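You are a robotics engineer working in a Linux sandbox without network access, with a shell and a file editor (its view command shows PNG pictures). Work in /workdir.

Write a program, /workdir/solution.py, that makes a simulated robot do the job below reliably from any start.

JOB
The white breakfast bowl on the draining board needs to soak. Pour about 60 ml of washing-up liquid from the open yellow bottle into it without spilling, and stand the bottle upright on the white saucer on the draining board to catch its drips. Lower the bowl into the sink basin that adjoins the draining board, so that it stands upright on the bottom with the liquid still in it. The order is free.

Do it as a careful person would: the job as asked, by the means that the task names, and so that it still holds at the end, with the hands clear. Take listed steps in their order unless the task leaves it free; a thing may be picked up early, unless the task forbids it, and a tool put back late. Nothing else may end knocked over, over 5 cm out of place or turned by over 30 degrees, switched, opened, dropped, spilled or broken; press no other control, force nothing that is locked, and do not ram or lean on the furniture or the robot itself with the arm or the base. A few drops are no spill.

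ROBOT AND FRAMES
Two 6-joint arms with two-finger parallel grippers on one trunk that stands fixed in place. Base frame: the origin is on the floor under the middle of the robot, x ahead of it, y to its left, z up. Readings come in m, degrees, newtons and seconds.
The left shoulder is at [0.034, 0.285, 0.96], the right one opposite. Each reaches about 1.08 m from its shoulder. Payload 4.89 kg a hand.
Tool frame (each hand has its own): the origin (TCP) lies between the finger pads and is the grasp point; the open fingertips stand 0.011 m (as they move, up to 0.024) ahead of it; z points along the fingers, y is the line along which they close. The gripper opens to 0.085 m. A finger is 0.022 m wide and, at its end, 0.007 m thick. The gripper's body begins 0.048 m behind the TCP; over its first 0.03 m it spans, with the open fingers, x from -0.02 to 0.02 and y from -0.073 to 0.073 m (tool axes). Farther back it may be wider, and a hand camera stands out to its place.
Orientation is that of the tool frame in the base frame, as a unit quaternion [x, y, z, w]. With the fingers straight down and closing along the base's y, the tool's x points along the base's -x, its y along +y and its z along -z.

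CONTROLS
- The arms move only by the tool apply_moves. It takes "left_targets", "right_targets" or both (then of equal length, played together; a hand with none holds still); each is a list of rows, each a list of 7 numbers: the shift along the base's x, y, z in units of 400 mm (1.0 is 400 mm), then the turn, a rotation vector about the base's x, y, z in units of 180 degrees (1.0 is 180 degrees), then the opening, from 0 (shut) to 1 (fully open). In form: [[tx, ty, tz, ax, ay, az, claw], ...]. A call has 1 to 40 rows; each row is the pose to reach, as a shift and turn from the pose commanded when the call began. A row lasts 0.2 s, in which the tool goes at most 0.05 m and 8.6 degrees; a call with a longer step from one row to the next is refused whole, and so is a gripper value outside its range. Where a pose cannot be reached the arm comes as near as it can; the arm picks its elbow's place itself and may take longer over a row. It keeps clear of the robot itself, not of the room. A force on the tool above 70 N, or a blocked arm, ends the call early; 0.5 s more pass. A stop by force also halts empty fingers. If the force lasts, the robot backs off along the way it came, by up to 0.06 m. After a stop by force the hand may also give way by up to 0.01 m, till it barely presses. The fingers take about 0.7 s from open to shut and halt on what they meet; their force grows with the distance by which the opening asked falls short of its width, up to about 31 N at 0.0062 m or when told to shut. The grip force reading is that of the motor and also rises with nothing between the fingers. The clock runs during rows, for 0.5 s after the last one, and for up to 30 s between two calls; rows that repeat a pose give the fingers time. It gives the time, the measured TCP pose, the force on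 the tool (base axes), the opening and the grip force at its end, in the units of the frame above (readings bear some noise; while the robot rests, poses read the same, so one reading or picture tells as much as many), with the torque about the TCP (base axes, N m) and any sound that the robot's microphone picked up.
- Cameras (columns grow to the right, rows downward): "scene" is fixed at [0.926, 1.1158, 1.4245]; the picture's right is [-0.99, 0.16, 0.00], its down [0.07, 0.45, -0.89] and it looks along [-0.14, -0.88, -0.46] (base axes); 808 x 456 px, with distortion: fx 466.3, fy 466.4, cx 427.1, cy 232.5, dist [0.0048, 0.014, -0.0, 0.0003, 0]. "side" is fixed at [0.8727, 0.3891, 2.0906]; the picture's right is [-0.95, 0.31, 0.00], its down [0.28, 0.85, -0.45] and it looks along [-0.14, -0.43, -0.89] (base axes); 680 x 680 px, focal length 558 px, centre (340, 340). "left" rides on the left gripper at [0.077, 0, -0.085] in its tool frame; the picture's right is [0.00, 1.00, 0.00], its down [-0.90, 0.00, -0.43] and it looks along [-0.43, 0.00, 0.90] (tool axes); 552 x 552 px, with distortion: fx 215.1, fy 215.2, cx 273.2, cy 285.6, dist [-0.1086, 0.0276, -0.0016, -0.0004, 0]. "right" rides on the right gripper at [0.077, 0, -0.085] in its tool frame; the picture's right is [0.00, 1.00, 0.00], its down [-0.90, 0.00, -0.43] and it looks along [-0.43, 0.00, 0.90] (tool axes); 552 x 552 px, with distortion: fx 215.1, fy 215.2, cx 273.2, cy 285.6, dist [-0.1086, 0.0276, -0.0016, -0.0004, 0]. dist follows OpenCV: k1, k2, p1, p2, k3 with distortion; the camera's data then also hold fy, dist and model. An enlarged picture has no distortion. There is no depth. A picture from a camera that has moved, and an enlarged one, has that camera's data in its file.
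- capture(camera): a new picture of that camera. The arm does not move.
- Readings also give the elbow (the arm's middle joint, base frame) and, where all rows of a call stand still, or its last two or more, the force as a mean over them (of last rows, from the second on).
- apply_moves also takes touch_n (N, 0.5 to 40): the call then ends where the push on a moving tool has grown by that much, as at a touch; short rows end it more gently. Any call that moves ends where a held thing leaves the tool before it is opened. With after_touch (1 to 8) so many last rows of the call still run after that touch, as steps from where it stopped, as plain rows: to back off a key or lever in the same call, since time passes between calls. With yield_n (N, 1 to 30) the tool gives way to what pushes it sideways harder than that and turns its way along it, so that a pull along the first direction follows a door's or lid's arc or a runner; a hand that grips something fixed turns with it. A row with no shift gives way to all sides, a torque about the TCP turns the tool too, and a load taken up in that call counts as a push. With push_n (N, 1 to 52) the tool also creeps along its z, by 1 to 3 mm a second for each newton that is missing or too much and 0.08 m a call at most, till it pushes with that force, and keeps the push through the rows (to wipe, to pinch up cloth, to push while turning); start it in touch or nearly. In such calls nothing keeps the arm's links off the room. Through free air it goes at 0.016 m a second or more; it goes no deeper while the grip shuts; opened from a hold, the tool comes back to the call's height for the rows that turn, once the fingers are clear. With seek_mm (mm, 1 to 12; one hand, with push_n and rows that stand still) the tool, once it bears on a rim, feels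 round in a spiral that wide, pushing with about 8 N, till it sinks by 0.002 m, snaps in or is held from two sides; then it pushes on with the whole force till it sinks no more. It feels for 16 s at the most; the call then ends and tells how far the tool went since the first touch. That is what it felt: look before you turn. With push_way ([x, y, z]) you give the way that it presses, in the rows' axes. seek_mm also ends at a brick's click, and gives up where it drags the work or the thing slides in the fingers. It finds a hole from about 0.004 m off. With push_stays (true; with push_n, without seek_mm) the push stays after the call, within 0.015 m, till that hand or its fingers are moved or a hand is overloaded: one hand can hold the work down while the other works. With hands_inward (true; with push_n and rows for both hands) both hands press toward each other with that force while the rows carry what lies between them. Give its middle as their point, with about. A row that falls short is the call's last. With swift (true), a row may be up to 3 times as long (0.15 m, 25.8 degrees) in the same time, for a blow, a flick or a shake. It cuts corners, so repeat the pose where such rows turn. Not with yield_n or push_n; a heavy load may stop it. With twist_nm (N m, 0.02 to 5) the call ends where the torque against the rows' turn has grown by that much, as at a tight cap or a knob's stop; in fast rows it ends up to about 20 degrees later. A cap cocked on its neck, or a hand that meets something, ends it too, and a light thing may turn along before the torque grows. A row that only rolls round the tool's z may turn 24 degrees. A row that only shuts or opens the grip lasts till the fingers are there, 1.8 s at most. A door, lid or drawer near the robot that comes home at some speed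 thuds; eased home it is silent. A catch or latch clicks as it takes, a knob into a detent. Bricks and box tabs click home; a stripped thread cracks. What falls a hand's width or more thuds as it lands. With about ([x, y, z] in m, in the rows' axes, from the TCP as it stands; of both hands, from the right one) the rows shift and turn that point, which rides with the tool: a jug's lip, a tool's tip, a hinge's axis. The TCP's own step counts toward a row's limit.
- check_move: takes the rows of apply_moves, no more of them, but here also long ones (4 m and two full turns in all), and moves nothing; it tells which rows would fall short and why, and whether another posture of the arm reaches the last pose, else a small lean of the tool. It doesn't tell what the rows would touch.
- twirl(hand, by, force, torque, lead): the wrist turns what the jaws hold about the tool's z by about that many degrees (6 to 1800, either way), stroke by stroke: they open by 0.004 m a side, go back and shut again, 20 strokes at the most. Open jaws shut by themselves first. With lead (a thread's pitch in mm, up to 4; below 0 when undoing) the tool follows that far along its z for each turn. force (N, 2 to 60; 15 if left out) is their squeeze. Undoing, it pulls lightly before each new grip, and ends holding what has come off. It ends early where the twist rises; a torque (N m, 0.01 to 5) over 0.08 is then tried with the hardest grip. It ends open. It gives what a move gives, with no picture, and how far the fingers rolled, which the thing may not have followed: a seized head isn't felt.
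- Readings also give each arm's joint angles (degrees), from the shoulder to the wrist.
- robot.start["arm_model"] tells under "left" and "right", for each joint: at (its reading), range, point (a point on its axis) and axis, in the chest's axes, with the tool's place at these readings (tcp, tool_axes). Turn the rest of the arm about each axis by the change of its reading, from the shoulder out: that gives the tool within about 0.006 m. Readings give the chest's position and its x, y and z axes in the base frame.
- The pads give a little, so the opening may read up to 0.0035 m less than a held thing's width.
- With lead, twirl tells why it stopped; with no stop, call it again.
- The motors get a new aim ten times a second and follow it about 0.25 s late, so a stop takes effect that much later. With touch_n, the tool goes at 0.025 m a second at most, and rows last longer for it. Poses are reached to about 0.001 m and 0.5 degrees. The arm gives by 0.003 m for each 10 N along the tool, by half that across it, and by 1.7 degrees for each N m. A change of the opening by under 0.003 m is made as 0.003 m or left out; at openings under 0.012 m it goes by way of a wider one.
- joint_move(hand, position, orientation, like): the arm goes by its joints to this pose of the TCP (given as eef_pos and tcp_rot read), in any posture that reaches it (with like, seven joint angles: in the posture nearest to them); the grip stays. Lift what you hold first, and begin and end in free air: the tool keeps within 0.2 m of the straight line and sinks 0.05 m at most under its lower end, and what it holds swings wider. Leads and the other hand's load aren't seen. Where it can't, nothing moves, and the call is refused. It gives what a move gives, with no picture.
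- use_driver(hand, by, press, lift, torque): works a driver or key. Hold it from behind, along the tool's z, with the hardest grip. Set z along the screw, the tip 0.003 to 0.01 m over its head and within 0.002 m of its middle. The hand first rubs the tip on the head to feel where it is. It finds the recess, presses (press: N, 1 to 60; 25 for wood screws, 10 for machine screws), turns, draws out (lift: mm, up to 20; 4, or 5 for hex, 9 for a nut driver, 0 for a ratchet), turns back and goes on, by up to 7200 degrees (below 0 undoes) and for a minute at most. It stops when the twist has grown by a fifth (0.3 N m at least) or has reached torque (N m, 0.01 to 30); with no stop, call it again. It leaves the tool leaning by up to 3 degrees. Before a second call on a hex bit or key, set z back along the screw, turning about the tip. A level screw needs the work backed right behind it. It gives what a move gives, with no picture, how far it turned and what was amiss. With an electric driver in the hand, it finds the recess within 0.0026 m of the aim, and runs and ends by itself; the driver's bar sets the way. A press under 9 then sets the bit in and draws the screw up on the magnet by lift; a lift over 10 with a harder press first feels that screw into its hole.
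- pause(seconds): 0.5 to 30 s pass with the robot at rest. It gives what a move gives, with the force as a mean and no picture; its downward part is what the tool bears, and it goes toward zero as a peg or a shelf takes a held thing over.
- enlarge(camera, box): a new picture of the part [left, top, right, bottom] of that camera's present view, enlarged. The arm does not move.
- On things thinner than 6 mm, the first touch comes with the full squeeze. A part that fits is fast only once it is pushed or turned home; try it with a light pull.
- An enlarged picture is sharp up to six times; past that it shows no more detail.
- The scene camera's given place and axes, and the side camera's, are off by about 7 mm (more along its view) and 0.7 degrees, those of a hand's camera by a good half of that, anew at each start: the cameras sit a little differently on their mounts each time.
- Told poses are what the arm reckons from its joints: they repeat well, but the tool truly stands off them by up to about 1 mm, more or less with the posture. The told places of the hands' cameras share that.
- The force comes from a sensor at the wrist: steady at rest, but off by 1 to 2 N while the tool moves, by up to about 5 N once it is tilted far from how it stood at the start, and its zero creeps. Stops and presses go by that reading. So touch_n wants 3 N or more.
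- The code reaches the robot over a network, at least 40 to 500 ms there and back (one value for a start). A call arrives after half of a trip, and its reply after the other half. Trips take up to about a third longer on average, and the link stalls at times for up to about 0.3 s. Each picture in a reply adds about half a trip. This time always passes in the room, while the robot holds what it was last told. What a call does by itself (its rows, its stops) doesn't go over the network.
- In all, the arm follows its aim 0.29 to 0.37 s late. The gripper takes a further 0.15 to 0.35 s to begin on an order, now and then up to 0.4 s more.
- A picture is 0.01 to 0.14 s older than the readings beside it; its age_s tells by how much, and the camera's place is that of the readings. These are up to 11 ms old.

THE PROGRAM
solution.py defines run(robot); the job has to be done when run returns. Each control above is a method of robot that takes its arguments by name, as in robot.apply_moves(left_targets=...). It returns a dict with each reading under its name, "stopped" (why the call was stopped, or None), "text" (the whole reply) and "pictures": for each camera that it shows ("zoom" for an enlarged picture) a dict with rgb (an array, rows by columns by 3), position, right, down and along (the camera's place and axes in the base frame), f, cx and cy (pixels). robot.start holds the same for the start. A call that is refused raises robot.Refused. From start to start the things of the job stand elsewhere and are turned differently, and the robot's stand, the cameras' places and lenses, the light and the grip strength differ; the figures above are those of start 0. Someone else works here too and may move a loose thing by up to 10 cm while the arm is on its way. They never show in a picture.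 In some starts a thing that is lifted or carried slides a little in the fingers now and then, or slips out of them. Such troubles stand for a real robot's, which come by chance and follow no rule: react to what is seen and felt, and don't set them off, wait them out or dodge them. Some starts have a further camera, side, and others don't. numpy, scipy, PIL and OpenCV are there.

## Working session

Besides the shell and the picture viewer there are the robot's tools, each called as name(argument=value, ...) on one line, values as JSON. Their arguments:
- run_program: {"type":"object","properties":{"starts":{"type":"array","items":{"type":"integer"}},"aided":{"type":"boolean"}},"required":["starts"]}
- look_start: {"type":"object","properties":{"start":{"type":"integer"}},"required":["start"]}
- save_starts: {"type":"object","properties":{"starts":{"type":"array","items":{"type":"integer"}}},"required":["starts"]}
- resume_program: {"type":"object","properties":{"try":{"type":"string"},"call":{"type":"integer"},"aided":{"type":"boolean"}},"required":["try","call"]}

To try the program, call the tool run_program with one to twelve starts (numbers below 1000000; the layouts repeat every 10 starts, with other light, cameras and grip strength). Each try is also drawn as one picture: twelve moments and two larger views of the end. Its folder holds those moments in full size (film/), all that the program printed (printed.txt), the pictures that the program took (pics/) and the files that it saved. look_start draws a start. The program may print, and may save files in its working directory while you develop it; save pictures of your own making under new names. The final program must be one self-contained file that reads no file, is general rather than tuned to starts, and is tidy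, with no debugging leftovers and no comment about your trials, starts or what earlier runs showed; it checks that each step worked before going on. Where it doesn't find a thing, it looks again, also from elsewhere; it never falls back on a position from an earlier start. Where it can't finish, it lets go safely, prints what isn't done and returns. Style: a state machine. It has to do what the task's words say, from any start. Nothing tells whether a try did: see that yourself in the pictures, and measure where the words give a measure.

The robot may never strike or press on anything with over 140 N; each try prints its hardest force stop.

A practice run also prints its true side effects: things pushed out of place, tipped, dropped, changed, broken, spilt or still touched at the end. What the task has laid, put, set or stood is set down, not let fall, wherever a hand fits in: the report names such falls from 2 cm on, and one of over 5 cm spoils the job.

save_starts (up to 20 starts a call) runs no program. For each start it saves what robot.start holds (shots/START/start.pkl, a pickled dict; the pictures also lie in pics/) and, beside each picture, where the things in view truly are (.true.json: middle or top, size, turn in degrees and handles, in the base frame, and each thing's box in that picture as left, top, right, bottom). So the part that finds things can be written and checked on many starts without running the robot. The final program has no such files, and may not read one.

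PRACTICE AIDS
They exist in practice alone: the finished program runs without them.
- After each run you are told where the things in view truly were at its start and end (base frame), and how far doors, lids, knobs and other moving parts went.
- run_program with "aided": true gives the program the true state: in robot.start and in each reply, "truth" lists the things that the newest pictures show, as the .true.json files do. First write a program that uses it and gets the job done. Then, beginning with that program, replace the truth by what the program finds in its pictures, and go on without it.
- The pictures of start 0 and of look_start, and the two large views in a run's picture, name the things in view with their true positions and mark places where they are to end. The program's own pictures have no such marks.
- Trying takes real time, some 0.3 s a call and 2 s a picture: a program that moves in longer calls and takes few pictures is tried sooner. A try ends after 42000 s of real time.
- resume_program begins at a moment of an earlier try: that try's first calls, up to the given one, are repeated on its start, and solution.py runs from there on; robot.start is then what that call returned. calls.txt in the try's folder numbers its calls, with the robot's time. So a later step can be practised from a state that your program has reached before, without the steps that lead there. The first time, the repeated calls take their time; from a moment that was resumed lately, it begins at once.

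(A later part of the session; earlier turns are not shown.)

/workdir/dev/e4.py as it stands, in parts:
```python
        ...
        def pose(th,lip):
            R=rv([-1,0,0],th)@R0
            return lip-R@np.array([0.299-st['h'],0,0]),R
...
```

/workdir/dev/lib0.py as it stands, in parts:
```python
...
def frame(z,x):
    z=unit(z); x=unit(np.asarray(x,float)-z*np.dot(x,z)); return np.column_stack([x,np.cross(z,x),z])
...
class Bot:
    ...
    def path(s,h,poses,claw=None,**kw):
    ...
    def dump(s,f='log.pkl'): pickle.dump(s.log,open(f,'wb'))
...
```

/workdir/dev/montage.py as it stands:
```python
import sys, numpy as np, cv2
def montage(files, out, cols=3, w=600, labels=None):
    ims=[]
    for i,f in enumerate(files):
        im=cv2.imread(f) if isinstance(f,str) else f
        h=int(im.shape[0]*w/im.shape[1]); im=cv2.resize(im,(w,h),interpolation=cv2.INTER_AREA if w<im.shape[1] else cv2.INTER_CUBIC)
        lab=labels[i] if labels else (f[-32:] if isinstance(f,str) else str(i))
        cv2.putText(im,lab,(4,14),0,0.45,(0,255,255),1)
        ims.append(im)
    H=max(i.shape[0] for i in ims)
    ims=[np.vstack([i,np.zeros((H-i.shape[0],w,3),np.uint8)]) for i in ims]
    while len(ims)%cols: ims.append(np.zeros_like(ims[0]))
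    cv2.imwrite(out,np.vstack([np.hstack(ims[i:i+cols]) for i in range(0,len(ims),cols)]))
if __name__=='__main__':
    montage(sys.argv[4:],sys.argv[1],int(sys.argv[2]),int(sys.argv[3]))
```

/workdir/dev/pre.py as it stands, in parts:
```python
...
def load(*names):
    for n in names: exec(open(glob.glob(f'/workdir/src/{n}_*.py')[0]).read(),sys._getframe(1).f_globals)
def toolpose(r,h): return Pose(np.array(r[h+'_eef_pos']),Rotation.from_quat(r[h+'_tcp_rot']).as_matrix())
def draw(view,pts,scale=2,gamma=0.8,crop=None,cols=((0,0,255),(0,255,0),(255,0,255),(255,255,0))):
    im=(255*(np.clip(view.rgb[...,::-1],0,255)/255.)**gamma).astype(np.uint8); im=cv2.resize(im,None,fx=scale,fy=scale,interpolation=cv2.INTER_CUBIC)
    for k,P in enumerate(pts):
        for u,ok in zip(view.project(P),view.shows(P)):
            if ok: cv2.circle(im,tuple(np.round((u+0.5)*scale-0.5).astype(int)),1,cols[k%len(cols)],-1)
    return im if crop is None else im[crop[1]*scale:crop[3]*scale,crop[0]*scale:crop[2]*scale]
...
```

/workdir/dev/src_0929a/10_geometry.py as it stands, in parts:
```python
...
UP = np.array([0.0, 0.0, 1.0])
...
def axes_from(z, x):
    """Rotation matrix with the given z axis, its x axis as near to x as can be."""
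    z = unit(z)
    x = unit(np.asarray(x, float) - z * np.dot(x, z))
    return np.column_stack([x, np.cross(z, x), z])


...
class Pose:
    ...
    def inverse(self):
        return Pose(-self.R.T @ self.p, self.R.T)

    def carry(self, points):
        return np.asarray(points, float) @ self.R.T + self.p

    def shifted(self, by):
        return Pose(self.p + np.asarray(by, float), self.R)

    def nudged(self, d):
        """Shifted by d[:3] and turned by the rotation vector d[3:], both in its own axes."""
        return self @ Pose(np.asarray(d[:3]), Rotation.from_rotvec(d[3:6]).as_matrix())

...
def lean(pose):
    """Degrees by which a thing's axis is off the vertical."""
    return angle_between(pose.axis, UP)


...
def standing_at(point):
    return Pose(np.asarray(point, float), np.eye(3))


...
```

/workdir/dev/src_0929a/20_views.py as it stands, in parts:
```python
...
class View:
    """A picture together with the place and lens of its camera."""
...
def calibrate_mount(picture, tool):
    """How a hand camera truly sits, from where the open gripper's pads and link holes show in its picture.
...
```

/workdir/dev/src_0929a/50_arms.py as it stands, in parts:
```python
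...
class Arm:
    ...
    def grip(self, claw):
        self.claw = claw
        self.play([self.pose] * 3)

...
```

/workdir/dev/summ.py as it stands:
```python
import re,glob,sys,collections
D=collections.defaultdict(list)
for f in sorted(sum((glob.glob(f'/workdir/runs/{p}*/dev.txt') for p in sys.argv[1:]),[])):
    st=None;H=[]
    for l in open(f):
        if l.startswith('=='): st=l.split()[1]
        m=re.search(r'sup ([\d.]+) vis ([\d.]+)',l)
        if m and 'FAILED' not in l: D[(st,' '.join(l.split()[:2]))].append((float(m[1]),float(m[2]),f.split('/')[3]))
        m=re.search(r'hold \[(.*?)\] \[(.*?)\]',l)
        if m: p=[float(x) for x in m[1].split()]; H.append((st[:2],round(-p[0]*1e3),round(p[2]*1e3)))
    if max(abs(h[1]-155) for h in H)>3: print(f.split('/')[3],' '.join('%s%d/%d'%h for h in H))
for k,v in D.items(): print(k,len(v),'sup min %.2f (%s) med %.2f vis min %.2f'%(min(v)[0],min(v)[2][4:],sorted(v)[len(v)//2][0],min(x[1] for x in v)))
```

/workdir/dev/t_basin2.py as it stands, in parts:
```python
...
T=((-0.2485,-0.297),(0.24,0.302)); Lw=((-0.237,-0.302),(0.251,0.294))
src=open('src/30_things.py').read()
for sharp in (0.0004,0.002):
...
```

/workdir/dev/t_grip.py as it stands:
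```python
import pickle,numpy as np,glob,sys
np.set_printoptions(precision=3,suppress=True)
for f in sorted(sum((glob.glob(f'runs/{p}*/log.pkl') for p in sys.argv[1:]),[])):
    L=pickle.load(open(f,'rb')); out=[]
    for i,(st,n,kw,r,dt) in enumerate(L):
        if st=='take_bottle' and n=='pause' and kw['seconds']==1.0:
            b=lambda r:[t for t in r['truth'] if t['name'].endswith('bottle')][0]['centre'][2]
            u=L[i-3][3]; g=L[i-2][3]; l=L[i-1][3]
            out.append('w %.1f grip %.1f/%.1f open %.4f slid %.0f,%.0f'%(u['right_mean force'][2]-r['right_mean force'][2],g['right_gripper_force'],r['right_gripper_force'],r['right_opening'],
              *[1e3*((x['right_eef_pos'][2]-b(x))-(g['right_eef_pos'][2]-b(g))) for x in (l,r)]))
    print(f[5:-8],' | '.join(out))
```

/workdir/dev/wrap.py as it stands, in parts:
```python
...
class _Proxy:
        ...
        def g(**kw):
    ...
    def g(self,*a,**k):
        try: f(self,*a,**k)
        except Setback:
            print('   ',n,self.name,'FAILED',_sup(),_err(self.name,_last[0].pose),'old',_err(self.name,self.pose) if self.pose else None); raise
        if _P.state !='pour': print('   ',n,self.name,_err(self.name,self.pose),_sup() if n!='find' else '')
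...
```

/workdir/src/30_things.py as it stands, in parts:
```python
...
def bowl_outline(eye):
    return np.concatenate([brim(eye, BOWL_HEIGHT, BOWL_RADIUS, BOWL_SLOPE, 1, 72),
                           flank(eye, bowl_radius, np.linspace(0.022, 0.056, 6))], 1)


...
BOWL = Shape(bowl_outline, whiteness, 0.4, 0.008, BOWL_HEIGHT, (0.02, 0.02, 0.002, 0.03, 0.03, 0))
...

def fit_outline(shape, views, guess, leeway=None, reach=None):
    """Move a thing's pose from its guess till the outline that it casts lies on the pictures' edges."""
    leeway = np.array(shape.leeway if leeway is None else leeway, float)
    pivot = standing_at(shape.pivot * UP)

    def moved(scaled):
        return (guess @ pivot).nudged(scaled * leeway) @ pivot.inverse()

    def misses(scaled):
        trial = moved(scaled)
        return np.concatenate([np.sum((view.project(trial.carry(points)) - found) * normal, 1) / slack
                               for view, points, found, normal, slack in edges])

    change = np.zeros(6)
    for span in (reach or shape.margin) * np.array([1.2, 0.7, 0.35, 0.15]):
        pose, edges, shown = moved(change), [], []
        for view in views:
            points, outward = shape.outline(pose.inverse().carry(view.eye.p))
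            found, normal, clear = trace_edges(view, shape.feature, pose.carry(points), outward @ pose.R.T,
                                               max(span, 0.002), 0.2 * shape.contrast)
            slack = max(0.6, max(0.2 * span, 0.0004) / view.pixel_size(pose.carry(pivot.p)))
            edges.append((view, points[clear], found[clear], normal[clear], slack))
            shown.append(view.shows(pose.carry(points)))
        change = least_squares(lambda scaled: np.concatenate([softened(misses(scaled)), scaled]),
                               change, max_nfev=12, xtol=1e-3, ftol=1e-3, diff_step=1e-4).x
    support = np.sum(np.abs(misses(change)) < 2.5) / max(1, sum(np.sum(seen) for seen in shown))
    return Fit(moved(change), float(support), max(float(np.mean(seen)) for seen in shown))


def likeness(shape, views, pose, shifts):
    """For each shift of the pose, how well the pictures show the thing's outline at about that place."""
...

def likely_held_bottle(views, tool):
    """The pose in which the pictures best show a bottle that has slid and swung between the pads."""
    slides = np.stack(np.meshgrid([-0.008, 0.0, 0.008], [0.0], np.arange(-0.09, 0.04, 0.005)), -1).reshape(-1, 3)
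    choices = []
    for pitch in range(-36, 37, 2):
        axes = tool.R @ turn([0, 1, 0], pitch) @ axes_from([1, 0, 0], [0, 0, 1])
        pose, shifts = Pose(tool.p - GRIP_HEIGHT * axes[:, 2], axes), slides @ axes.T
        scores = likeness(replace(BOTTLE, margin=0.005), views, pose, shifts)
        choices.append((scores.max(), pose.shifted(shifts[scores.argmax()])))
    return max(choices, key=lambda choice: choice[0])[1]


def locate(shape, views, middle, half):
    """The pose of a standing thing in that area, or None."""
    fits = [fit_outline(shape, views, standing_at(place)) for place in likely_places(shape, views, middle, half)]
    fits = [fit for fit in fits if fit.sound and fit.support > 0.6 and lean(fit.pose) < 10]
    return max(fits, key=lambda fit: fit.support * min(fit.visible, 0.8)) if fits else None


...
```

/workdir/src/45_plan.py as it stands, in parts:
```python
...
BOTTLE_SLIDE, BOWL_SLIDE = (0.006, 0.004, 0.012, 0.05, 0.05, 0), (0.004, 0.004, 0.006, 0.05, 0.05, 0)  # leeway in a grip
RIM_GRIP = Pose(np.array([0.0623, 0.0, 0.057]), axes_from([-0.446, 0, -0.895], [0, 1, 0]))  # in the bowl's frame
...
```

```bash
cd /workdir; python3 dev/summ.py 016; python3 dev/t_grip.py 016
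```

```text
016_start54 ta181/-3 se181/-2 ta156/2 ai156/1 ai155/5 po155/4 po154/5 po155/4 po155/5 po155/5 st157/3 st157/4 st157/3
016_start60 ta154/-1 ai155/1 ai155/-1 po155/-2 po155/-2 po156/-2 po156/-2 po156/-1 se163/-2 st162/3 st164/3 st163/3
016_start70 ta155/9 se160/0 ai168/4 ai172/1 po172/1 po172/2 po172/1 po172/3 po172/2 st172/4 st172/4 st172/4
016_start76 ta188/6 se188/8 ta154/2 ai156/7 ai155/9 po155/9 po155/9 po155/9 po155/11 po155/9 st157/3 st154/3 st154/4
('take_bottle', 'confirm bottle') 75 sup min 0.63 (start74) med 0.85 vis min 1.00
('take_bottle', 'hold err') 15 sup min 0.61 (start76) med 0.77 vis min 1.00
('aim_bottle', 'confirm bowl') 49 sup min 0.99 (start70) med 1.00 vis min 0.92
('aim_bottle', 'hold err') 24 sup min 0.63 (start77) med 0.80 vis min 0.65
('pour', 'hold err') 60 sup min 0.65 (start75) med 0.81 vis min 0.60
('stand_bottle', 'confirm saucer') 51 sup min 0.75 (start50) med 0.78 vis min 1.00
('stand_bottle', 'hold err') 37 sup min 0.68 (start74) med 0.92 vis min 0.81
('stand_bottle', 'confirm bottle') 12 sup min 0.90 (start74) med 0.97 vis min 1.00
('take_bowl', 'confirm bowl') 60 sup min 0.77 (start50) med 0.99 vis min 0.73
('take_bowl', 'bowl hold') 12 sup min 0.81 (start75) med 0.83 vis min 0.46
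('carry_bowl', 'bowl hold') 14 sup min 0.47 (start75) med 0.83 vis min 0.47
('lower_bowl', 'bowl hold') 12 sup min 0.80 (start76) med 0.86 vis min 0.48
('inspect', 'confirm bowl') 24 sup min 0.76 (start68) med 0.83 vis min 1.00
('inspect', 'confirm bottle') 12 sup min 0.73 (start55) med 0.85 vis min 1.00
('secure_bottle', 'hold err') 5 sup min 0.67 (start60) med 0.72 vis min 0.90
016_start50 w 6.8 grip 24.3/24.6 open 0.0731 slid -0,-0
016_start54 w 5.7 grip 33.4/32.5 open 0.0741 slid 25,25 | w 6.3 grip 32.2/32.6 open 0.0735 slid -0,-0
016_start55 w 6.6 grip 20.0/20.2 open 0.0748 slid -2,-1
016_start60 w 5.8 grip 30.1/30.7 open 0.0732 slid 0,0
016_start68 w 5.8 grip 38.3/38.4 open 0.0728 slid 0,0
016_start70 w 7.2 grip 19.6/19.7 open 0.0739 slid -0,-0
016_start72 w 6.7 grip 42.5/42.0 open 0.0721 slid -0,-0
016_start73 w 7.4 grip 41.6/42.5 open 0.0732 slid -1,-0
016_start74 w 6.3 grip 43.5/43.2 open 0.0736 slid -1,-1
016_start75 w 5.1 grip 20.8/20.1 open 0.0748 slid 1,1 | w 5.6 grip 19.5/20.1 open 0.0732 slid 1,1
016_start76 w 7.2 grip 32.0/31.4 open 0.0719 slid 34,34 | w 7.2 grip 32.8/32.2 open 0.0719 slid 0,0
016_start77 w 6.5 grip 32.7/32.9 open 0.0747 slid -0,-0
```

```bash
cd /workdir; cat > dev/mk_bowls.py <<'E'
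exec(open('dev/pre.py').read())
load('00','10','20','30','40','45','50')
D=[]
for run in sorted(glob.glob('runs/01[3-9]_*')):
    if not os.path.exists(run+'/log.pkl'): continue
    L=pickle.load(open(f'{run}/log.pkl','rb')); last=None; M={}
    for i,(st,n,kw,r,dt) in enumerate(L):
        if 'left_eef_pos' in r: last=r
        if n=='capture':
            h=kw['camera']; tool=toolpose(last,h); p=r['pictures'][h]
            if h not in M: M[h]=calibrate_mount(p,tool)
            t=[t for t in r.get('truth') or [] if t['name']=='breakfast bowl']
            if h=='left' and last['left_opening']<0.015 and t:
                D.append((run[5:],st,(p,tool.p,tool.R,M[h].p,M[h].R,last['left_opening']),t[0]))
pickle.dump(D,open('dev/bowls.pkl','wb')); print(len(D))
E
python3 dev/mk_bowls.py; cat > dev/t_bh.py <<'E'
exec(open('dev/pre.py').read())
load('00','10','20','30','40','45','50')
D=pickle.load(open('dev/bowls.pkl','rb'))
def mk(v): return View(v[0],Pose(v[1],v[2]),Pose(v[3],v[4]),v[5])
if __name__=='__main__':
  ims=[]
  for name,st,l,t in D:
    v=mk(l); g=v.tool@RIM_GRIP.inverse(); e=v.tool.R.T@(t['centre']-g.carry(0.032*UP))*1e3
    f=fit_outline(BOWL,[v],g,BOWL_SLIDE)
    if np.linalg.norm(e)>6: print(name,st,e.round(1),t['tilt'],'sup %.2f'%f.support,(v.tool.R.T@(t['centre']-f.pose.carry(0.032*UP))*1e3).round(1),'%.1f'%lean(f.pose),l[5])
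    if name=='016_start75' and st not in [i[0] for i in ims]:
        ims.append((st,draw(v,[P.carry(bowl_outline(P.inverse().carry(v.eye.p))[0]) for P in (f.pose,g)],scale=1,gamma=0.8)))
  cv2.imwrite('view/g3.png',np.hstack([i[1] for i in ims]))
E
python3 dev/t_bh.py
```

```text
98
014_start58 take_bowl [-6.6  4.1  2.7] 3 sup 0.91 [-0.7 -4.7  4.7] 2.0 0.0055
014_start58 carry_bowl [-8.1  3.6  2.5] 3 sup 0.67 [-4.9 -3.9  0.7] 3.5 0.0055
014_start58 lower_bowl [-7.4  2.9  2.7] 3 sup 0.88 [-2.3 -5.3  5. ] 1.7 0.0055
016_start54 lower_bowl [1.1 2.1 9.9] 7 sup 0.95 [-0.   0.2 -1.7] 7.3 0.0031
016_start75 carry_bowl [-2.1  1.9 12.9] 5 sup 0.49 [ 3.8  4.7 16.9] 6.9 0.0035
016_start75 carry_bowl [-2.5  2.  13.2] 5 sup 0.47 [ 3.4  5.4 15.9] 6.7 0.0035
016_start75 carry_bowl [-2.2  1.7 13.7] 5 sup 0.53 [ 4.4  4.6 16.7] 6.9 0.0035
016_start75 lower_bowl [-1.7  1.8 13.7] 5 sup 0.81 [ 3.9  0.2 12.8] 5.5 0.0035
```

View /workdir/view/g3.png

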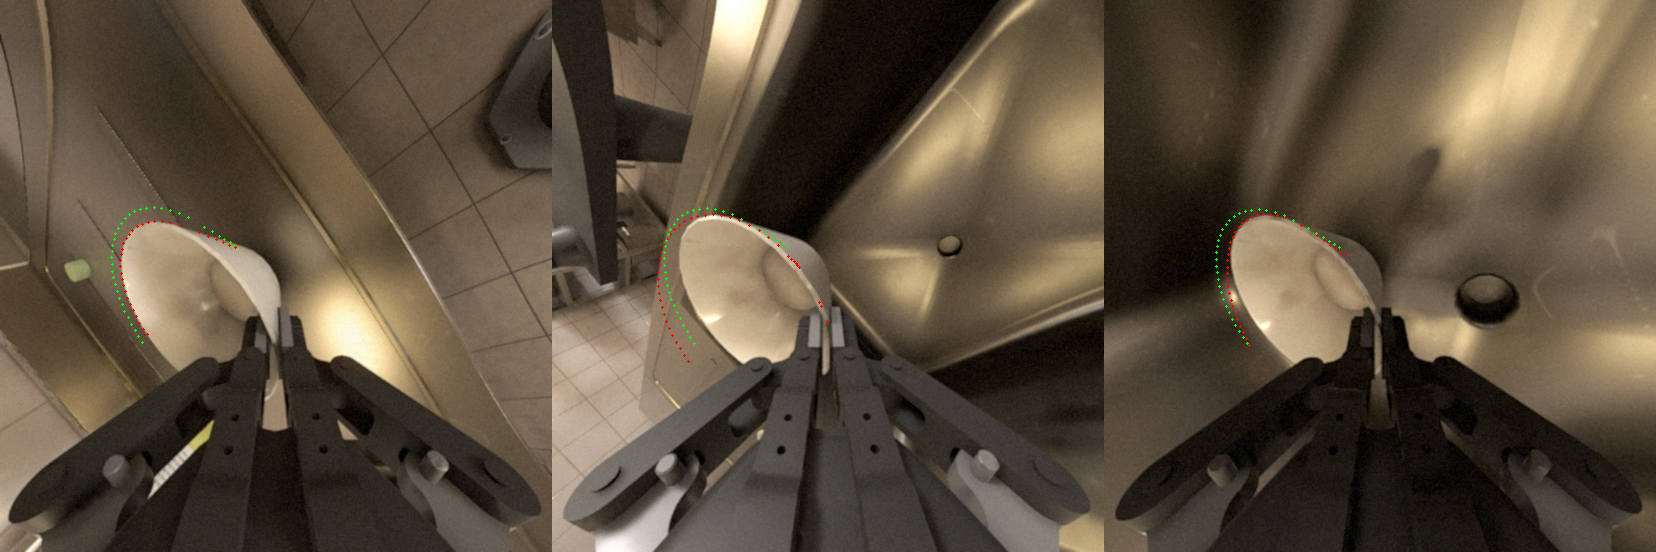

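```bash
cd /workdir; python3 - <<'E'
p='src/30_things.py'; s=open(p).read()
s=s.replace('''def fit_outline(shape, views, guess, leeway=None, reach=None):
    """Move a thing's pose from its guess till the outline that it casts lies on the pictures' edges."""
    leeway = np.array(shape.leeway if leeway is None else leeway, float)
    pivot = standing_at(shape.pivot * UP)
''','''def fit_outline(shape, views, guess, pivot=None):
    """Move a thing's pose from its guess till the outline that it casts lies on the pictures' edges.

    The shape's leeway counts in the pivot's axes."""
    leeway, pivot = np.array(shape.leeway, float), pivot or standing_at(shape.pivot * UP)
''')
s=s.replace("for span in (reach or shape.margin) * np.array","for span in shape.margin * np.array")
a=s.index('def likely_held_bottle('); b=s.index('def locate(')
s=s[:a]+'''def grid(*axes):
    return np.array(list(itertools.product(*axes)), float)


@dataclass(frozen=True)
class Grip:
    """How a thing is meant to sit between the pads, and how it can give way there; all in the tool frame."""
    hold: Pose
    slides: np.ndarray  # shifts to search through, m
    swings: np.ndarray  # turns to search through, as rotation vectors in degrees
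    leeway: tuple  # the expected error of a pose from that search, m and radians


def fit_in_hand(shape, grip, views, tool, expected):
    """Fit a held thing, both from where it is expected and from where the pictures best show it."""
    choices = []
    for swing in grip.swings:
        swung = tool.nudged(np.r_[0, 0, 0, np.radians(swing)])
        pose, shifts = swung @ grip.hold, grip.slides @ swung.R.T
        scores = likeness(replace(shape, margin=0.35 * shape.margin), views, pose, shifts)
        choices.append((scores.max(), pose.shifted(shifts[scores.argmax()])))
    guesses = expected, max(choices, key=lambda choice: choice[0])[1]
    fits = [fit_outline(replace(shape, leeway=grip.leeway), views, guess, guess.inverse() @ tool) for guess in guesses]
    return max(fits, key=lambda fit: fit.support)


'''+s[b:]
open(p,'w').write(s)
E
cat > dev/t_bh2.py <<'E'
exec(open('dev/t_bh.py').read().split("if __name__")[0])
H=Pose(np.array([0.0623, 0.0, 0.057]), axes_from([-0.446, 0, -0.895], [0, 1, 0])).inverse()
print(H.p,H.R)
for lw in ((0.004,0.001,0.006,0.05,0.05,0.02),(0.002,0.001,0.004,0.03,0.03,0.01),(0.001,0.0007,0.006,0.05,0.05,0.02)):
  G=Grip(H,grid([-0.004,0,0.004],[0],np.arange(-0.004,0.031,0.002)),grid(range(-12,13,3),range(-20,21,4),[0]),lw)
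  R=[];t0=time.time()
  for name,st,l,t in D:
    v=mk(l); g=v.tool@H; e=v.tool.R.T@(t['centre']-g.carry(0.032*UP))*1e3
    f=fit_in_hand(BOWL,G,[v],v.tool,g); e2=v.tool.R.T@(t['centre']-f.pose.carry(0.032*UP))*1e3
    d=v.tool.inverse()@f.pose@H.inverse()
    R.append(np.r_[f.support,f.visible,e,e2,t['tilt'],lean(f.pose)-t['tilt'],d.p*1e3])
    if np.linalg.norm(e)>6 or np.linalg.norm(e2)>6: print(name,st,e.round(1),t['tilt'],'sup %.2f'%f.support,e2.round(1),'%.1f'%lean(f.pose),(d.p*1e3).round(1),np.degrees(Rotation.from_matrix(d.R).as_rotvec()).round(1))
  print(lw,(time.time()-t0)/len(D)); print(np.percentile(R,[0,10,50,90,100],axis=0).round(2))
E
python3 dev/t_bh2.py
```

```text
[ 0.     -0.0303  0.0788] [[ 0.     1.     0.   ]
 [ 0.895  0.    -0.446]
 [-0.446  0.    -0.895]]
013_start41 take_bowl [3.7 2.9 0.7] 5 sup 0.98 [ -0.6   5.1 -12. ] 5.4 [ 7.5 -1.1 14. ] [ 1.3 -5.   1.4]
013_start41 lower_bowl [3.7 2.8 1.3] 5 sup 0.92 [ -0.2   5.7 -11.3] 5.4 [ 7.8 -2.1 13.4] [ 0.9 -5.5  1. ]
013_start41 lower_bowl [4.1 3.4 0.6] 5 sup 0.98 [ -0.1   5.9 -11. ] 4.8 [ 7.5 -1.4 12.8] [ 1.2 -4.7  1.1]
013_start42 lower_bowl [-4.4  3.1 -0.1] 4 sup 0.83 [-0.7  2.2 -7.2] 1.8 [-5.2  0.3  6.6] [-0.7  2.  -0.4]
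013_start44 take_bowl [1.9 1.9 0. ] 2 sup 0.98 [ 0.   3.4 -6.3] 2.7 [ 3.5 -1.2  6.6] [ 0.3 -2.4  0.5]
013_start44 lower_bowl [2.7 1.6 0.3] 2 sup 0.90 [  0.7   5.2 -10.2] 2.8 [ 4.4 -2.6 11.5] [ 1.2 -2.9  0. ]
013_start44 lower_bowl [2.9 1.6 0.2] 1 sup 0.98 [ 0.3  3.3 -6.1] 1.8 [ 4.  -1.7  6.3] [ 0.  -2.1  0.6]
013_start45 take_bowl [-1.6  2.  -1.6] 2 sup 0.86 [  2.4   4.9 -10.6] 2.5 [-4.4 -0.8 10.9] [ 2.3  0.7 -0.2]
013_start46 take_bowl [ 3.1  1.6 -0.4] 1 sup 0.95 [ 2.   3.3 -6.9] 2.0 [ 2.4 -1.3  6.9] [ 0.5 -1.9  0.4]
013_start48 take_bowl [-3.7  0.8 -1.4] 1 sup 0.86 [ 0.2  1.4 -6.5] 0.6 [-2.7  0.4  5.9] [ 1.1 -0.9 -0.5]
013_start49 take_bowl [0.3 2.2 4.4] 2 sup 0.93 [  1.4   6.1 -10.3] 1.3 [-1.  -2.4 16. ] [ 1.7 -0.1 -0. ]
013_start49 lower_bowl [-0.1  1.6  3.6] 2 sup 0.89 [  0.9   6.  -12.8] 2.5 [-1.  -2.4 18.2] [ 2.4  0.1 -0.1]
013_start49 lower_bowl [0.2 1.9 4. ] 2 sup 0.95 [ 1.   5.2 -9.9] 1.8 [-0.9 -1.8 15.3] [ 1.8  0.2 -0.1]
014_start51 carry_bowl [3.2 2.7 0.2] 2 sup 0.84 [-0.4  2.  -5.8] 2.8 [5.5 0.7 6. ] [-0.  -2.9  0.8]
014_start51 lower_bowl [3.4 1.6 0.6] 3 sup 0.95 [  0.8   6.2 -13. ] 4.0 [ 5.6 -3.1 15. ] [ 1.7 -3.9  0.6]
014_start53 take_bowl [-0.9  1.8 -2.7] 2 sup 0.81 [ 1.   1.9 -6.1] 0.7 [-1.9  0.5  4. ] [ 0.7  0.2 -0.2]
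014_start53 carry_bowl [-0.6  1.8 -2.3] 2 sup 0.83 [ 0.3  1.9 -5.8] 1.3 [-1.3  0.5  4.2] [ 0.8  0.6 -0.2]
014_start53 lower_bowl [-0.3  2.2  0.1] 2 sup 0.89 [ 0.5  2.5 -5.7] 0.2 [-1.  -0.1  6. ] [ 0.3  0.4 -0.1]
014_start54 take_bowl [1.8 1.4 0.2] 1 sup 0.95 [  2.7   6.6 -11.8] 2.4 [-0.1 -3.3 13.8] [ 2.1 -1.1  0.2]
014_start54 lower_bowl [1.4 2.1 5.3] 7 sup 0.95 [ 1.6  3.9 -7.9] 8.5 [ 5.8  0.5 15.7] [ 2.6 -8.3  1.4]
014_start56 take_bowl [ 2.2  0.5 -0.5] 1 sup 0.91 [ -0.    5.4 -11.9] 3.1 [ 4.2 -3.1 13. ] [ 2.  -2.5  0.2]
014_start56 carry_bowl [ 1.6  2.2 -0. ] 2 sup 0.89 [ -0.3   7.2 -14.1] 3.3 [ 3.8 -2.7 16.3] [ 2.7 -2.2 -0.2]
014_start56 lower_bowl [ 2.   1.3 -0.5] 2 sup 0.98 [  0.    5.7 -11.5] 2.7 [ 4.1 -2.8 12.4] [ 1.8 -2.3 -0.1]
014_start58 take_bowl [-6.6  4.1  2.7] 3 sup 0.85 [ 1.4  1.5 -3.1] 2.5 [-6.   0.8  4.4] [-1.9 -1.9 -0.4]
014_start58 carry_bowl [-8.1  3.6  2.5] 3 sup 0.83 [-0.9  1.1 -3.1] 2.4 [-5.8  0.8  4.1] [-1.9 -1.6 -0.1]
014_start58 lower_bowl [-7.4  2.9  2.7] 3 sup 0.86 [-0.2  0.8 -2.1] 2.6 [-5.3  0.4  3.3] [-2.  -1.8 -0.4]
014_start59 carry_bowl [-0.5  2.  -1. ] 1 sup 0.83 [ 0.7  2.6 -5.5] 2.0 [-1.5  0.9  5.8] [ 1.7  0.6 -0.2]
014_start59 lower_bowl [-0.3  1.9 -1.6] 1 sup 0.92 [  1.8   9.1 -13.6] 3.4 [-2.3 -4.2 14.8] [ 3.5 -0.   0.4]
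014_start60 lower_bowl [-0.5  1.7  4.7] 3 sup 0.92 [  1.2   6.3 -11.1] 2.1 [-3.1 -3.3 17.1] [1.5 1.5 0.1]
014_start61 take_bowl [ 2.3  1.6 -1.1] 3 sup 0.98 [ 0.6  4.2 -9.6] 4.4 [ 4.9 -1.  10.2] [ 1.9 -4.1  0.4]
014_start61 carry_bowl [3.2 3.6 0.5] 4 sup 0.96 [  0.9   5.7 -10.3] 4.0 [ 5.5 -1.  11.8] [ 1.2 -4.3  0.6]
014_start61 lower_bowl [2.  2.2 4.2] 6 sup 1.00 [ 2.1  4.  -7.3] 6.7 [ 4.9  0.2 13.7] [ 2.4 -6.6  0.9]
016_start54 take_bowl [ 2.4  1.5 -0.7] 1 sup 0.93 [ 2.1  4.4 -8.5] 1.8 [ 2.1 -2.   8.7] [ 1.1 -1.7 -0.4]
016_start54 lower_bowl [1.1 2.1 9.9] 7 sup 0.95 [ 0.   0.7 -2.6] 7.5 [ 7.2  2.1 13.6] [ 0.9 -7.9  0.9]
016_start68 carry_bowl [-3.8  2.2 -0.6] 1 sup 0.83 [ 1.4  2.6 -6.3] 1.1 [-4.9  0.4  6.4] [ 0.8 -0.3 -0.1]
016_start70 take_bowl [ 2.   1.2 -1.4] 1 sup 0.88 [  1.6   5.9 -12. ] 2.9 [ 2.8 -3.1 12.2] [ 1.9 -2.5 -0.3]
016_start70 lower_bowl [ 1.9  0.8 -1.1] 1 sup 0.95 [  0.6   5.4 -10.6] 2.7 [ 3.6 -3.1 10.8] [ 1.6 -2.4 -0.2]
016_start73 take_bowl [ 0.2  1.5 -1.3] 2 sup 0.88 [  2.    6.8 -12.3] 2.2 [-1.5 -3.1 13.1] [ 2.6 -0.2 -0.1]
016_start73 carry_bowl [-0.6  1.7 -1. ] 2 sup 0.81 [-0.5  2.2 -5.8] 1.2 [-0.6  0.5  5.7] [ 1.2  0.6 -0.1]
016_start73 lower_bowl [ 0.   1.5 -1.3] 2 sup 0.93 [  1.2   7.9 -13.5] 3.3 [-1.6 -3.7 14.7] [3.1 0.1 0.5]
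016_start75 take_bowl [-4.2  3.5 -0.2] 4 sup 0.85 [ 1.8  1.9 -5.6] 3.0 [-7.1  0.7  4.5] [-1.1  2.1 -0.9]
016_start75 carry_bowl [-2.1  1.9 12.9] 5 sup 0.83 [-0.3  0.9 -4.5] 3.9 [-5.5  0.9 17.4] [-0.2  4.6 -0.3]
016_start75 carry_bowl [-2.5  2.  13.2] 5 sup 0.83 [-0.8  1.  -4.2] 4.2 [-5.4  0.9 17.5] [-0.   4.5 -0.3]
016_start75 carry_bowl [-2.2  1.7 13.7] 5 sup 0.83 [-0.5  0.6 -3.3] 4.5 [-5.7  0.8 16.9] [-0.3  4.8 -0.3]
016_start75 lower_bowl [-1.7  1.8 13.7] 5 sup 0.77 [ 5.3  7.  -1.9] 3.4 [-4.8 -3.4 17.2] [ 2.1 -2.7  0.2]
016_start76 carry_bowl [1.1 1.6 0.1] 5 sup 0.64 [ -0.2  10.2 -18.2] 7.0 [ 4.2 -3.6 23.5] [ 6.2 -3.6  0. ]
016_start76 lower_bowl [0.6 1.5 0.2] 5 sup 0.96 [  0.2   5.3 -10. ] 5.4 [ 4.9 -2.5 11.6] [ 1.6 -5.6  0.4]
(0.004, 0.001, 0.006, 0.05, 0.05, 0.02) 0.18299170416228625
[[  0.64   0.47  -8.14   0.49  -2.66  -1.51  -0.2  -18.18   1.    -2.18  -7.14  -4.16   1.21]
 [  0.83   0.49  -3.98   1.25  -1.21  -0.67   0.69 -11.86   1.    -1.3   -5.25  -3.07   2.32]
 [  0.86   0.5   -0.6    1.83   0.16   0.28   1.83  -4.14   2.    -0.39  -1.46   0.38   5.76]
 [  0.98   0.59   2.74   2.92   4.42   1.76   6.03  -2.43   5.     1.14   5.51   0.89  15.44]
 [  1.     0.64   4.14   4.08  13.67   5.26  10.23  -1.45   7.     2.37   7.82   2.14  23.5 ]]
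013_start41 lower_bowl [3.7 2.8 1.3] 5 sup 0.92 [ -0.3   7.5 -15.4] 5.2 [ 7.4 -2.8 18.5] [ 2.2 -4.8  0.9]
013_start41 lower_bowl [4.1 3.4 0.6] 5 sup 0.93 [ -0.3   8.3 -16.8] 4.7 [ 6.9 -2.3 19.9] [ 2.9 -3.7  0.9]
013_start42 lower_bowl [-4.4  3.1 -0.1] 4 sup 0.86 [-0.6  2.8 -8.2] 1.7 [-5.3  0.   7.8] [-0.4  2.  -0.3]
013_start44 take_bowl [1.9 1.9 0. ] 2 sup 0.98 [-0.1  3.1 -5.8] 2.6 [ 3.6 -1.   6.1] [ 0.2 -2.3  0.5]
013_start44 lower_bowl [2.7 1.6 0.3] 2 sup 0.86 [  1.3   7.3 -14.4] 3.6 [ 3.9 -3.6 16.9] [ 2.6 -2.9  0.1]
013_start44 lower_bowl [2.9 1.6 0.2] 1 sup 0.98 [ 0.2  3.1 -5.7] 1.7 [ 4.  -1.5  5.9] [-0.  -2.   0.5]
013_start46 take_bowl [ 3.1  1.6 -0.4] 1 sup 0.92 [ 1.9  2.4 -5.6] 1.8 [ 2.4 -0.6  5.4] [ 0.2 -1.7  0.3]
013_start48 take_bowl [-3.7  0.8 -1.4] 1 sup 0.86 [ 0.2  1.3 -5.9] 0.5 [-2.7  0.3  5.2] [ 0.9 -1.  -0.5]
013_start49 take_bowl [0.3 2.2 4.4] 2 sup 0.87 [  1.5   7.3 -13. ] 2.4 [-1.1 -2.8 19.6] [ 2.7 -0.  -0.1]
013_start49 lower_bowl [0.2 1.9 4. ] 2 sup 0.95 [  1.2   6.1 -11.5] 2.3 [-1.  -2.2 17.3] [ 2.3  0.2 -0.1]
014_start51 take_bowl [2.1 2.6 0.9] 3 sup 0.86 [  1.2   9.9 -17.1] 4.6 [ 3.9 -4.6 20.6] [ 3.2 -3.7  0.2]
014_start53 lower_bowl [-0.3  2.2  0.1] 2 sup 0.90 [  1.6   8.1 -14.8] 2.5 [-2.3 -3.6 17. ] [2.6 0.2 0.2]
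014_start54 carry_bowl [1.7 1.7 2.3] 6 sup 0.83 [  0.7   6.7 -17.7] 7.2 [ 5.  -0.9 24.2] [ 4.8 -5.7  0.9]
014_start56 take_bowl [ 2.2  0.5 -0.5] 1 sup 0.90 [  0.    6.7 -14.8] 3.7 [ 3.9 -3.5 16.9] [ 3.2 -2.2  0.2]
014_start56 carry_bowl [ 1.6  2.2 -0. ] 2 sup 0.88 [ -0.2   8.3 -16.4] 3.9 [ 3.6 -3.1 19.2] [ 3.5 -2.  -0.1]
014_start58 take_bowl [-6.6  4.1  2.7] 3 sup 0.86 [ 1.5  1.8 -3.3] 2.6 [-6.1  0.5  4.5] [-2.  -2.  -0.3]
014_start58 carry_bowl [-8.1  3.6  2.5] 3 sup 0.83 [-1.   0.8 -2.4] 2.5 [-5.7  1.   3.3] [-2.1 -1.5 -0.1]
014_start58 lower_bowl [-7.4  2.9  2.7] 3 sup 0.88 [-0.3  0.4 -0.7] 3.3 [-5.5  0.1  1.4] [-2.7 -1.8 -0.1]
014_start60 lower_bowl [-0.5  1.7  4.7] 3 sup 0.90 [  1.4   7.6 -13.7] 2.9 [-3.2 -3.9 20.3] [ 2.4  1.6 -0.1]
014_start61 take_bowl [ 2.3  1.6 -1.1] 3 sup 0.93 [  0.8   6.1 -13.9] 4.9 [ 4.6 -1.8 15.6] [ 3.2 -3.8  0.3]
014_start61 carry_bowl [3.2 3.6 0.5] 4 sup 0.98 [  0.8   5.7 -10.7] 3.8 [ 5.4 -0.8 12.4] [ 1.5 -3.9  0.5]
016_start54 take_bowl [ 2.4  1.5 -0.7] 1 sup 0.93 [ 2.2  4.9 -9.2] 2.0 [ 2.  -2.3  9.5] [ 1.2 -1.7 -0.3]
016_start54 carry_bowl [2.  1.5 3.2] 6 sup 0.90 [ -0.    5.8 -16.6] 6.2 [ 5.7 -1.1 23.1] [ 3.8 -5.1  0.9]
016_start54 lower_bowl [1.1 2.1 9.9] 7 sup 0.95 [-0.1  0.  -1.1] 7.3 [ 7.5  2.4 11.8] [ 0.4 -7.9  0.6]
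016_start68 carry_bowl [-3.8  2.2 -0.6] 1 sup 0.83 [ 1.4  2.5 -6. ] 1.0 [-4.9  0.4  6.1] [ 0.7 -0.3 -0.1]
016_start70 take_bowl [ 2.   1.2 -1.4] 1 sup 0.85 [  1.7   6.8 -13.9] 3.3 [ 2.4 -3.3 14.7] [ 2.7 -2.4 -0.2]
016_start70 lower_bowl [ 1.9  0.8 -1.1] 1 sup 0.95 [  0.7   6.2 -12.3] 3.0 [ 3.3 -3.4 13. ] [ 2.2 -2.3 -0.1]
016_start73 take_bowl [ 0.2  1.5 -1.3] 2 sup 0.86 [  2.1   7.5 -13.6] 2.7 [-1.6 -3.2 14.9] [ 3.2 -0.2 -0.1]
016_start73 carry_bowl [-0.6  1.7 -1. ] 2 sup 0.82 [  0.5   8.7 -16.7] 4.2 [-1.3 -3.4 19.2] [ 4.3  0.4 -0.2]
016_start75 carry_bowl [-2.1  1.9 12.9] 5 sup 0.82 [-0.4 -0.2 -1.9] 4.0 [-5.4  1.1 14.1] [-1.1  4.5 -0.2]
016_start75 carry_bowl [-2.5  2.  13.2] 5 sup 0.83 [-1.   0.1 -2.1] 4.4 [-5.4  1.1 14.7] [-0.9  4.6 -0.2]
016_start75 carry_bowl [-2.2  1.7 13.7] 5 sup 0.82 [-0.6 -0.3 -1.3] 4.5 [-5.6  1.1 14.3] [-1.1  4.7 -0.3]
016_start75 lower_bowl [-1.7  1.8 13.7] 5 sup 0.75 [ 5.7  8.7 -5.2] 4.3 [-5.2 -3.8 21.8] [ 3.6 -2.5 -0. ]
016_start76 carry_bowl [1.1 1.6 0.1] 5 sup 0.73 [  0.4  12.1 -21. ] 7.9 [ 3.9 -4.8 27. ] [ 6.9 -4.   0.1]
016_start76 lower_bowl [0.6 1.5 0.2] 5 sup 0.96 [  0.3   6.2 -12.1] 5.5 [ 4.4 -2.6 14.4] [ 2.4 -5.3  0.4]
(0.002, 0.001, 0.004, 0.03, 0.03, 0.01) 0.18095006991405876
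[[  0.73   0.47  -8.14   0.49  -2.66  -1.57  -0.88 -20.99   1.    -2.3   -7.05  -4.84   0.33]
 [  0.83   0.49  -3.98   1.25  -1.21  -0.68   0.25 -14.54   1.    -1.33  -5.3   -3.23   1.75]
 [  0.86   0.5   -0.6    1.83   0.16   0.25   1.4   -3.54   2.    -0.41  -1.35   0.5    4.52]
 [  0.95   0.6    2.74   2.92   4.42   1.72   7.38  -1.68   5.     1.04   5.36   1.1   18.73]
 [  1.     0.65   4.14   4.08  13.67   5.74  12.1   -0.67   7.     2.88   7.74   2.42  26.98]]
013_start41 take_bowl [3.7 2.9 0.7] 5 sup 0.96 [ -0.5   5.9 -14.1] 5.2 [ 4.2 -1.3 16.5] [ 2.1 -3.4  3.7]
013_start41 lower_bowl [3.7 2.8 1.3] 5 sup 0.90 [ -0.1   6.5 -13.5] 5.2 [ 4.5 -2.3 16.1] [ 1.6 -3.9  3.3]
013_start41 lower_bowl [4.1 3.4 0.6] 5 sup 0.96 [  0.1   6.8 -13.6] 4.5 [ 4.1 -1.5 15.9] [ 2.2 -2.9  3.1]
013_start44 take_bowl [1.9 1.9 0. ] 2 sup 0.96 [  0.6   5.4 -10.4] 2.9 [ 3.1 -1.9 12. ] [ 1.8 -2.5  0.4]
013_start44 lower_bowl [2.7 1.6 0.3] 2 sup 0.88 [ 0.6  4.7 -9.9] 2.6 [ 3.6 -1.8 11.4] [ 1.5 -2.3  0.5]
013_start44 lower_bowl [2.9 1.6 0.2] 1 sup 0.91 [ 0.6  4.3 -8.4] 2.1 [ 3.7 -1.7  9.5] [ 1.1 -2.   0.4]
013_start45 take_bowl [-1.6  2.  -1.6] 2 sup 0.86 [  2.4   4.8 -10.4] 2.4 [-4.  -0.8 10.5] [ 2.2  0.5 -0.5]
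013_start46 take_bowl [ 3.1  1.6 -0.4] 1 sup 0.95 [ 1.9  2.5 -5.7] 1.8 [ 0.9 -0.7  5.5] [ 0.3 -1.1  1.5]
013_start48 take_bowl [-3.7  0.8 -1.4] 1 sup 0.86 [ 0.1  1.2 -5.9] 0.5 [-1.2  0.4  5.3] [ 0.9 -1.5 -1.7]
013_start49 take_bowl [0.3 2.2 4.4] 2 sup 0.90 [  1.3   6.  -10.6] 1.7 [-0.4 -2.1 16.6] [ 2.  -0.2 -0.6]
013_start49 lower_bowl [-0.1  1.6  3.6] 2 sup 0.86 [  0.8   5.9 -13. ] 2.8 [-0.4 -2.1 18.6] [ 2.6  0.  -0.6]
013_start49 lower_bowl [0.2 1.9 4. ] 2 sup 0.95 [ 1.   5.1 -9.8] 1.9 [-0.3 -1.7 15.3] [ 1.8  0.1 -0.6]
014_start51 carry_bowl [3.2 2.7 0.2] 2 sup 0.84 [-0.3  2.5 -6.4] 2.8 [2.1 0.2 6.5] [-0.  -1.6  3.5]
014_start53 take_bowl [-0.9  1.8 -2.7] 2 sup 0.83 [ 1.   2.1 -6.4] 0.6 [-0.7  0.3  4.2] [ 0.6 -0.3 -1.1]
014_start53 carry_bowl [-0.6  1.8 -2.3] 2 sup 0.84 [ 0.5  3.5 -8.6] 2.1 [-0.5 -0.2  7.7] [ 1.7  0.1 -1. ]
014_start56 take_bowl [ 2.2  0.5 -0.5] 1 sup 0.85 [ -0.1   4.8 -11.5] 3.1 [ 3.6 -2.2 12.9] [ 2.4 -1.9  0.5]
014_start56 carry_bowl [ 1.6  2.2 -0. ] 2 sup 0.91 [ -0.3   7.  -13.8] 3.2 [ 3.5 -2.5 16. ] [ 2.7 -2.   0.1]
014_start56 lower_bowl [ 2.   1.3 -0.5] 2 sup 0.98 [ -0.    5.2 -10.9] 2.5 [ 3.6 -2.3 11.8] [ 1.8 -2.   0.2]
014_start58 take_bowl [-6.6  4.1  2.7] 3 sup 0.85 [ 1.3  1.3 -2.3] 2.9 [-2.2  0.5  3.5] [-2.3 -3.6 -3.3]
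014_start58 carry_bowl [-8.1  3.6  2.5] 3 sup 0.82 [-0.8  1.3 -3.3] 2.4 [-4.7  0.5  4.3] [-1.9 -2.  -1. ]
014_start58 lower_bowl [-7.4  2.9  2.7] 3 sup 0.88 [-0.2  0.5 -0.9] 3.2 [-2.   0.   1.9] [-2.5 -3.3 -2.9]
014_start59 carry_bowl [-0.5  2.  -1. ] 1 sup 0.83 [ 0.8  3.  -6. ] 1.9 [-0.6  0.4  6.3] [ 1.7  0.  -0.9]
014_start61 take_bowl [ 2.3  1.6 -1.1] 3 sup 0.96 [ 0.6  4.1 -9.4] 4.4 [ 3.4 -0.9  9.9] [ 1.8 -3.4  1.7]
014_start61 carry_bowl [3.2 3.6 0.5] 4 sup 0.96 [  1.    5.9 -10.6] 4.0 [ 4.  -1.  12.2] [ 1.4 -3.6  1.8]
016_start54 take_bowl [ 2.4  1.5 -0.7] 1 sup 0.92 [ 1.9  3.4 -7. ] 1.5 [ 3.1 -1.1  7.1] [ 0.9 -1.8 -1.3]
016_start54 carry_bowl [2.  1.5 3.2] 6 sup 1.00 [ 0.4  2.6 -8.3] 6.4 [ 3.   0.2 12.7] [ 1.4 -5.2  3.9]
016_start54 lower_bowl [1.1 2.1 9.9] 7 sup 0.98 [ 0.1  1.  -3.1] 7.6 [ 4.6  1.8 13.8] [ 0.8 -6.9  3. ]
016_start60 lower_bowl [-0.6  1.   3.9] 4 sup 0.89 [ 1.1  2.4 -6.1] 2.8 [-3.4 -0.7 10.6] [ 0.7  2.6 -0.7]
016_start70 lower_bowl [ 1.9  0.8 -1.1] 1 sup 0.90 [ 0.3  4.1 -8.8] 2.3 [ 3.4 -2.1  8.9] [ 1.4 -2.  -0.1]
016_start73 take_bowl [ 0.2  1.5 -1.3] 2 sup 0.88 [  1.9   6.5 -12.1] 2.4 [-0.7 -2.5 13.1] [ 2.8 -0.3 -0.8]
016_start73 carry_bowl [-0.6  1.7 -1. ] 2 sup 0.81 [-0.4  2.4 -6. ] 1.1 [-0.2  0.3  6. ] [ 1.2  0.3 -0.4]
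016_start73 lower_bowl [ 0.   1.5 -1.3] 2 sup 0.93 [  1.    7.4 -13.3] 3.6 [-2.8 -3.  14.7] [3.4 0.9 1.3]
016_start75 carry_bowl [-2.1  1.9 12.9] 5 sup 0.83 [-0.2  1.1 -4.5] 3.8 [-4.1  0.6 17.2] [-0.3  3.9 -1.4]
016_start75 carry_bowl [-2.5  2.  13.2] 5 sup 0.83 [-0.8  1.3 -4.6] 4.1 [-4.1  0.6 17.8] [-0.1  3.9 -1.4]
016_start75 carry_bowl [-2.2  1.7 13.7] 5 sup 0.83 [-0.4  0.9 -3.8] 4.3 [-4.1  0.6 17.3] [-0.3  4.  -1.5]
016_start75 lower_bowl [-1.7  1.8 13.7] 5 sup 0.80 [ 5.1  7.4 -3.1] 3.7 [-5.  -2.9 19.3] [ 3.1 -2.1  0. ]
016_start76 carry_bowl [1.1 1.6 0.1] 5 sup 0.73 [  0.3  12.1 -21.3] 8.1 [ 3.1 -4.5 27.5] [ 7.2 -3.5  0.6]
016_start76 lower_bowl [0.6 1.5 0.2] 5 sup 0.94 [  0.2   5.2 -10.3] 5.3 [ 3.3 -2.  12.2] [ 1.9 -4.7  1.5]
(0.001, 0.0007, 0.006, 0.05, 0.05, 0.02) 0.1858058583979704
[[  0.73   0.47  -8.14   0.49  -2.66  -1.48  -0.37 -21.31   1.    -2.01  -5.34  -4.55   0.75]
 [  0.83   0.49  -3.98   1.25  -1.21  -0.62   0.96 -10.71   1.    -1.37  -4.04  -2.06   2.17]
 [  0.85   0.5   -0.6    1.83   0.16   0.32   1.73  -4.26   2.    -0.37  -0.54   0.27   5.24]
 [  0.96   0.62   2.74   2.92   4.42   1.78   5.87  -2.34   5.     0.88   3.53   0.52  15.97]
 [  1.     0.64   4.14   4.08  13.67   5.14  12.07  -0.92   7.     3.06   4.6    1.97  27.54]]
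```

```bash
cd /workdir; python3 - <<'E'
exec(open('dev/pre.py').read())
out=[]
for run in sorted(glob.glob('runs/01[3-6]_*')):
    L=pickle.load(open(f'{run}/log.pkl','rb')); M=[(st,r) for st,n,kw,r,dt in L if n=='apply_moves' and 'left_targets' in kw and st in('take_bowl','carry_bowl','lower_bowl')]
    k=[i for i,(st,r) in enumerate(M) if r['left_opening']<0.015]
    if not k: continue
    k=k[0]; f=lambda r:-r.get('left_mean force',r['left_ft_force'])[2]
    out.append([f(M[k+j][1])-f(M[k-1][1]) for j in range(0,5)])
out=np.array(out); print(len(out)); print(np.percentile(out,[0,10,50,90,100],axis=0).round(2)); print([k for k in M[k+1][1] if 'left' in k] if 0 else M[0][1].keys())
E
```

```text
32
[[-1.82  2.08  1.98  1.18  0.84]
 [-1.66  2.57  2.41  2.03  1.79]
 [-1.23  3.1   2.89  3.68  2.92]
 [-0.88  4.28  3.97  4.82  4.4 ]
 [-0.02  4.55  4.29  5.49  5.45]]
dict_keys(['stopped', 'text', 'time_s', 'left_eef_pos', 'left_tcp_rot', 'left_ft_force', 'left_mean force', 'left_ft_torque', 'left_opening', 'left_gripper_force', 'left_joint angles', 'left_elbow', 'right_eef_pos', 'right_tcp_rot', 'right_ft_force', 'right_mean force', 'right_ft_torque', 'right_opening', 'right_gripper_force', 'right_joint angles', 'right_elbow', "left joints allow a turn about the tool's z of", 'chest position', 'chest axes', 'truth', 'pictures'])
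```

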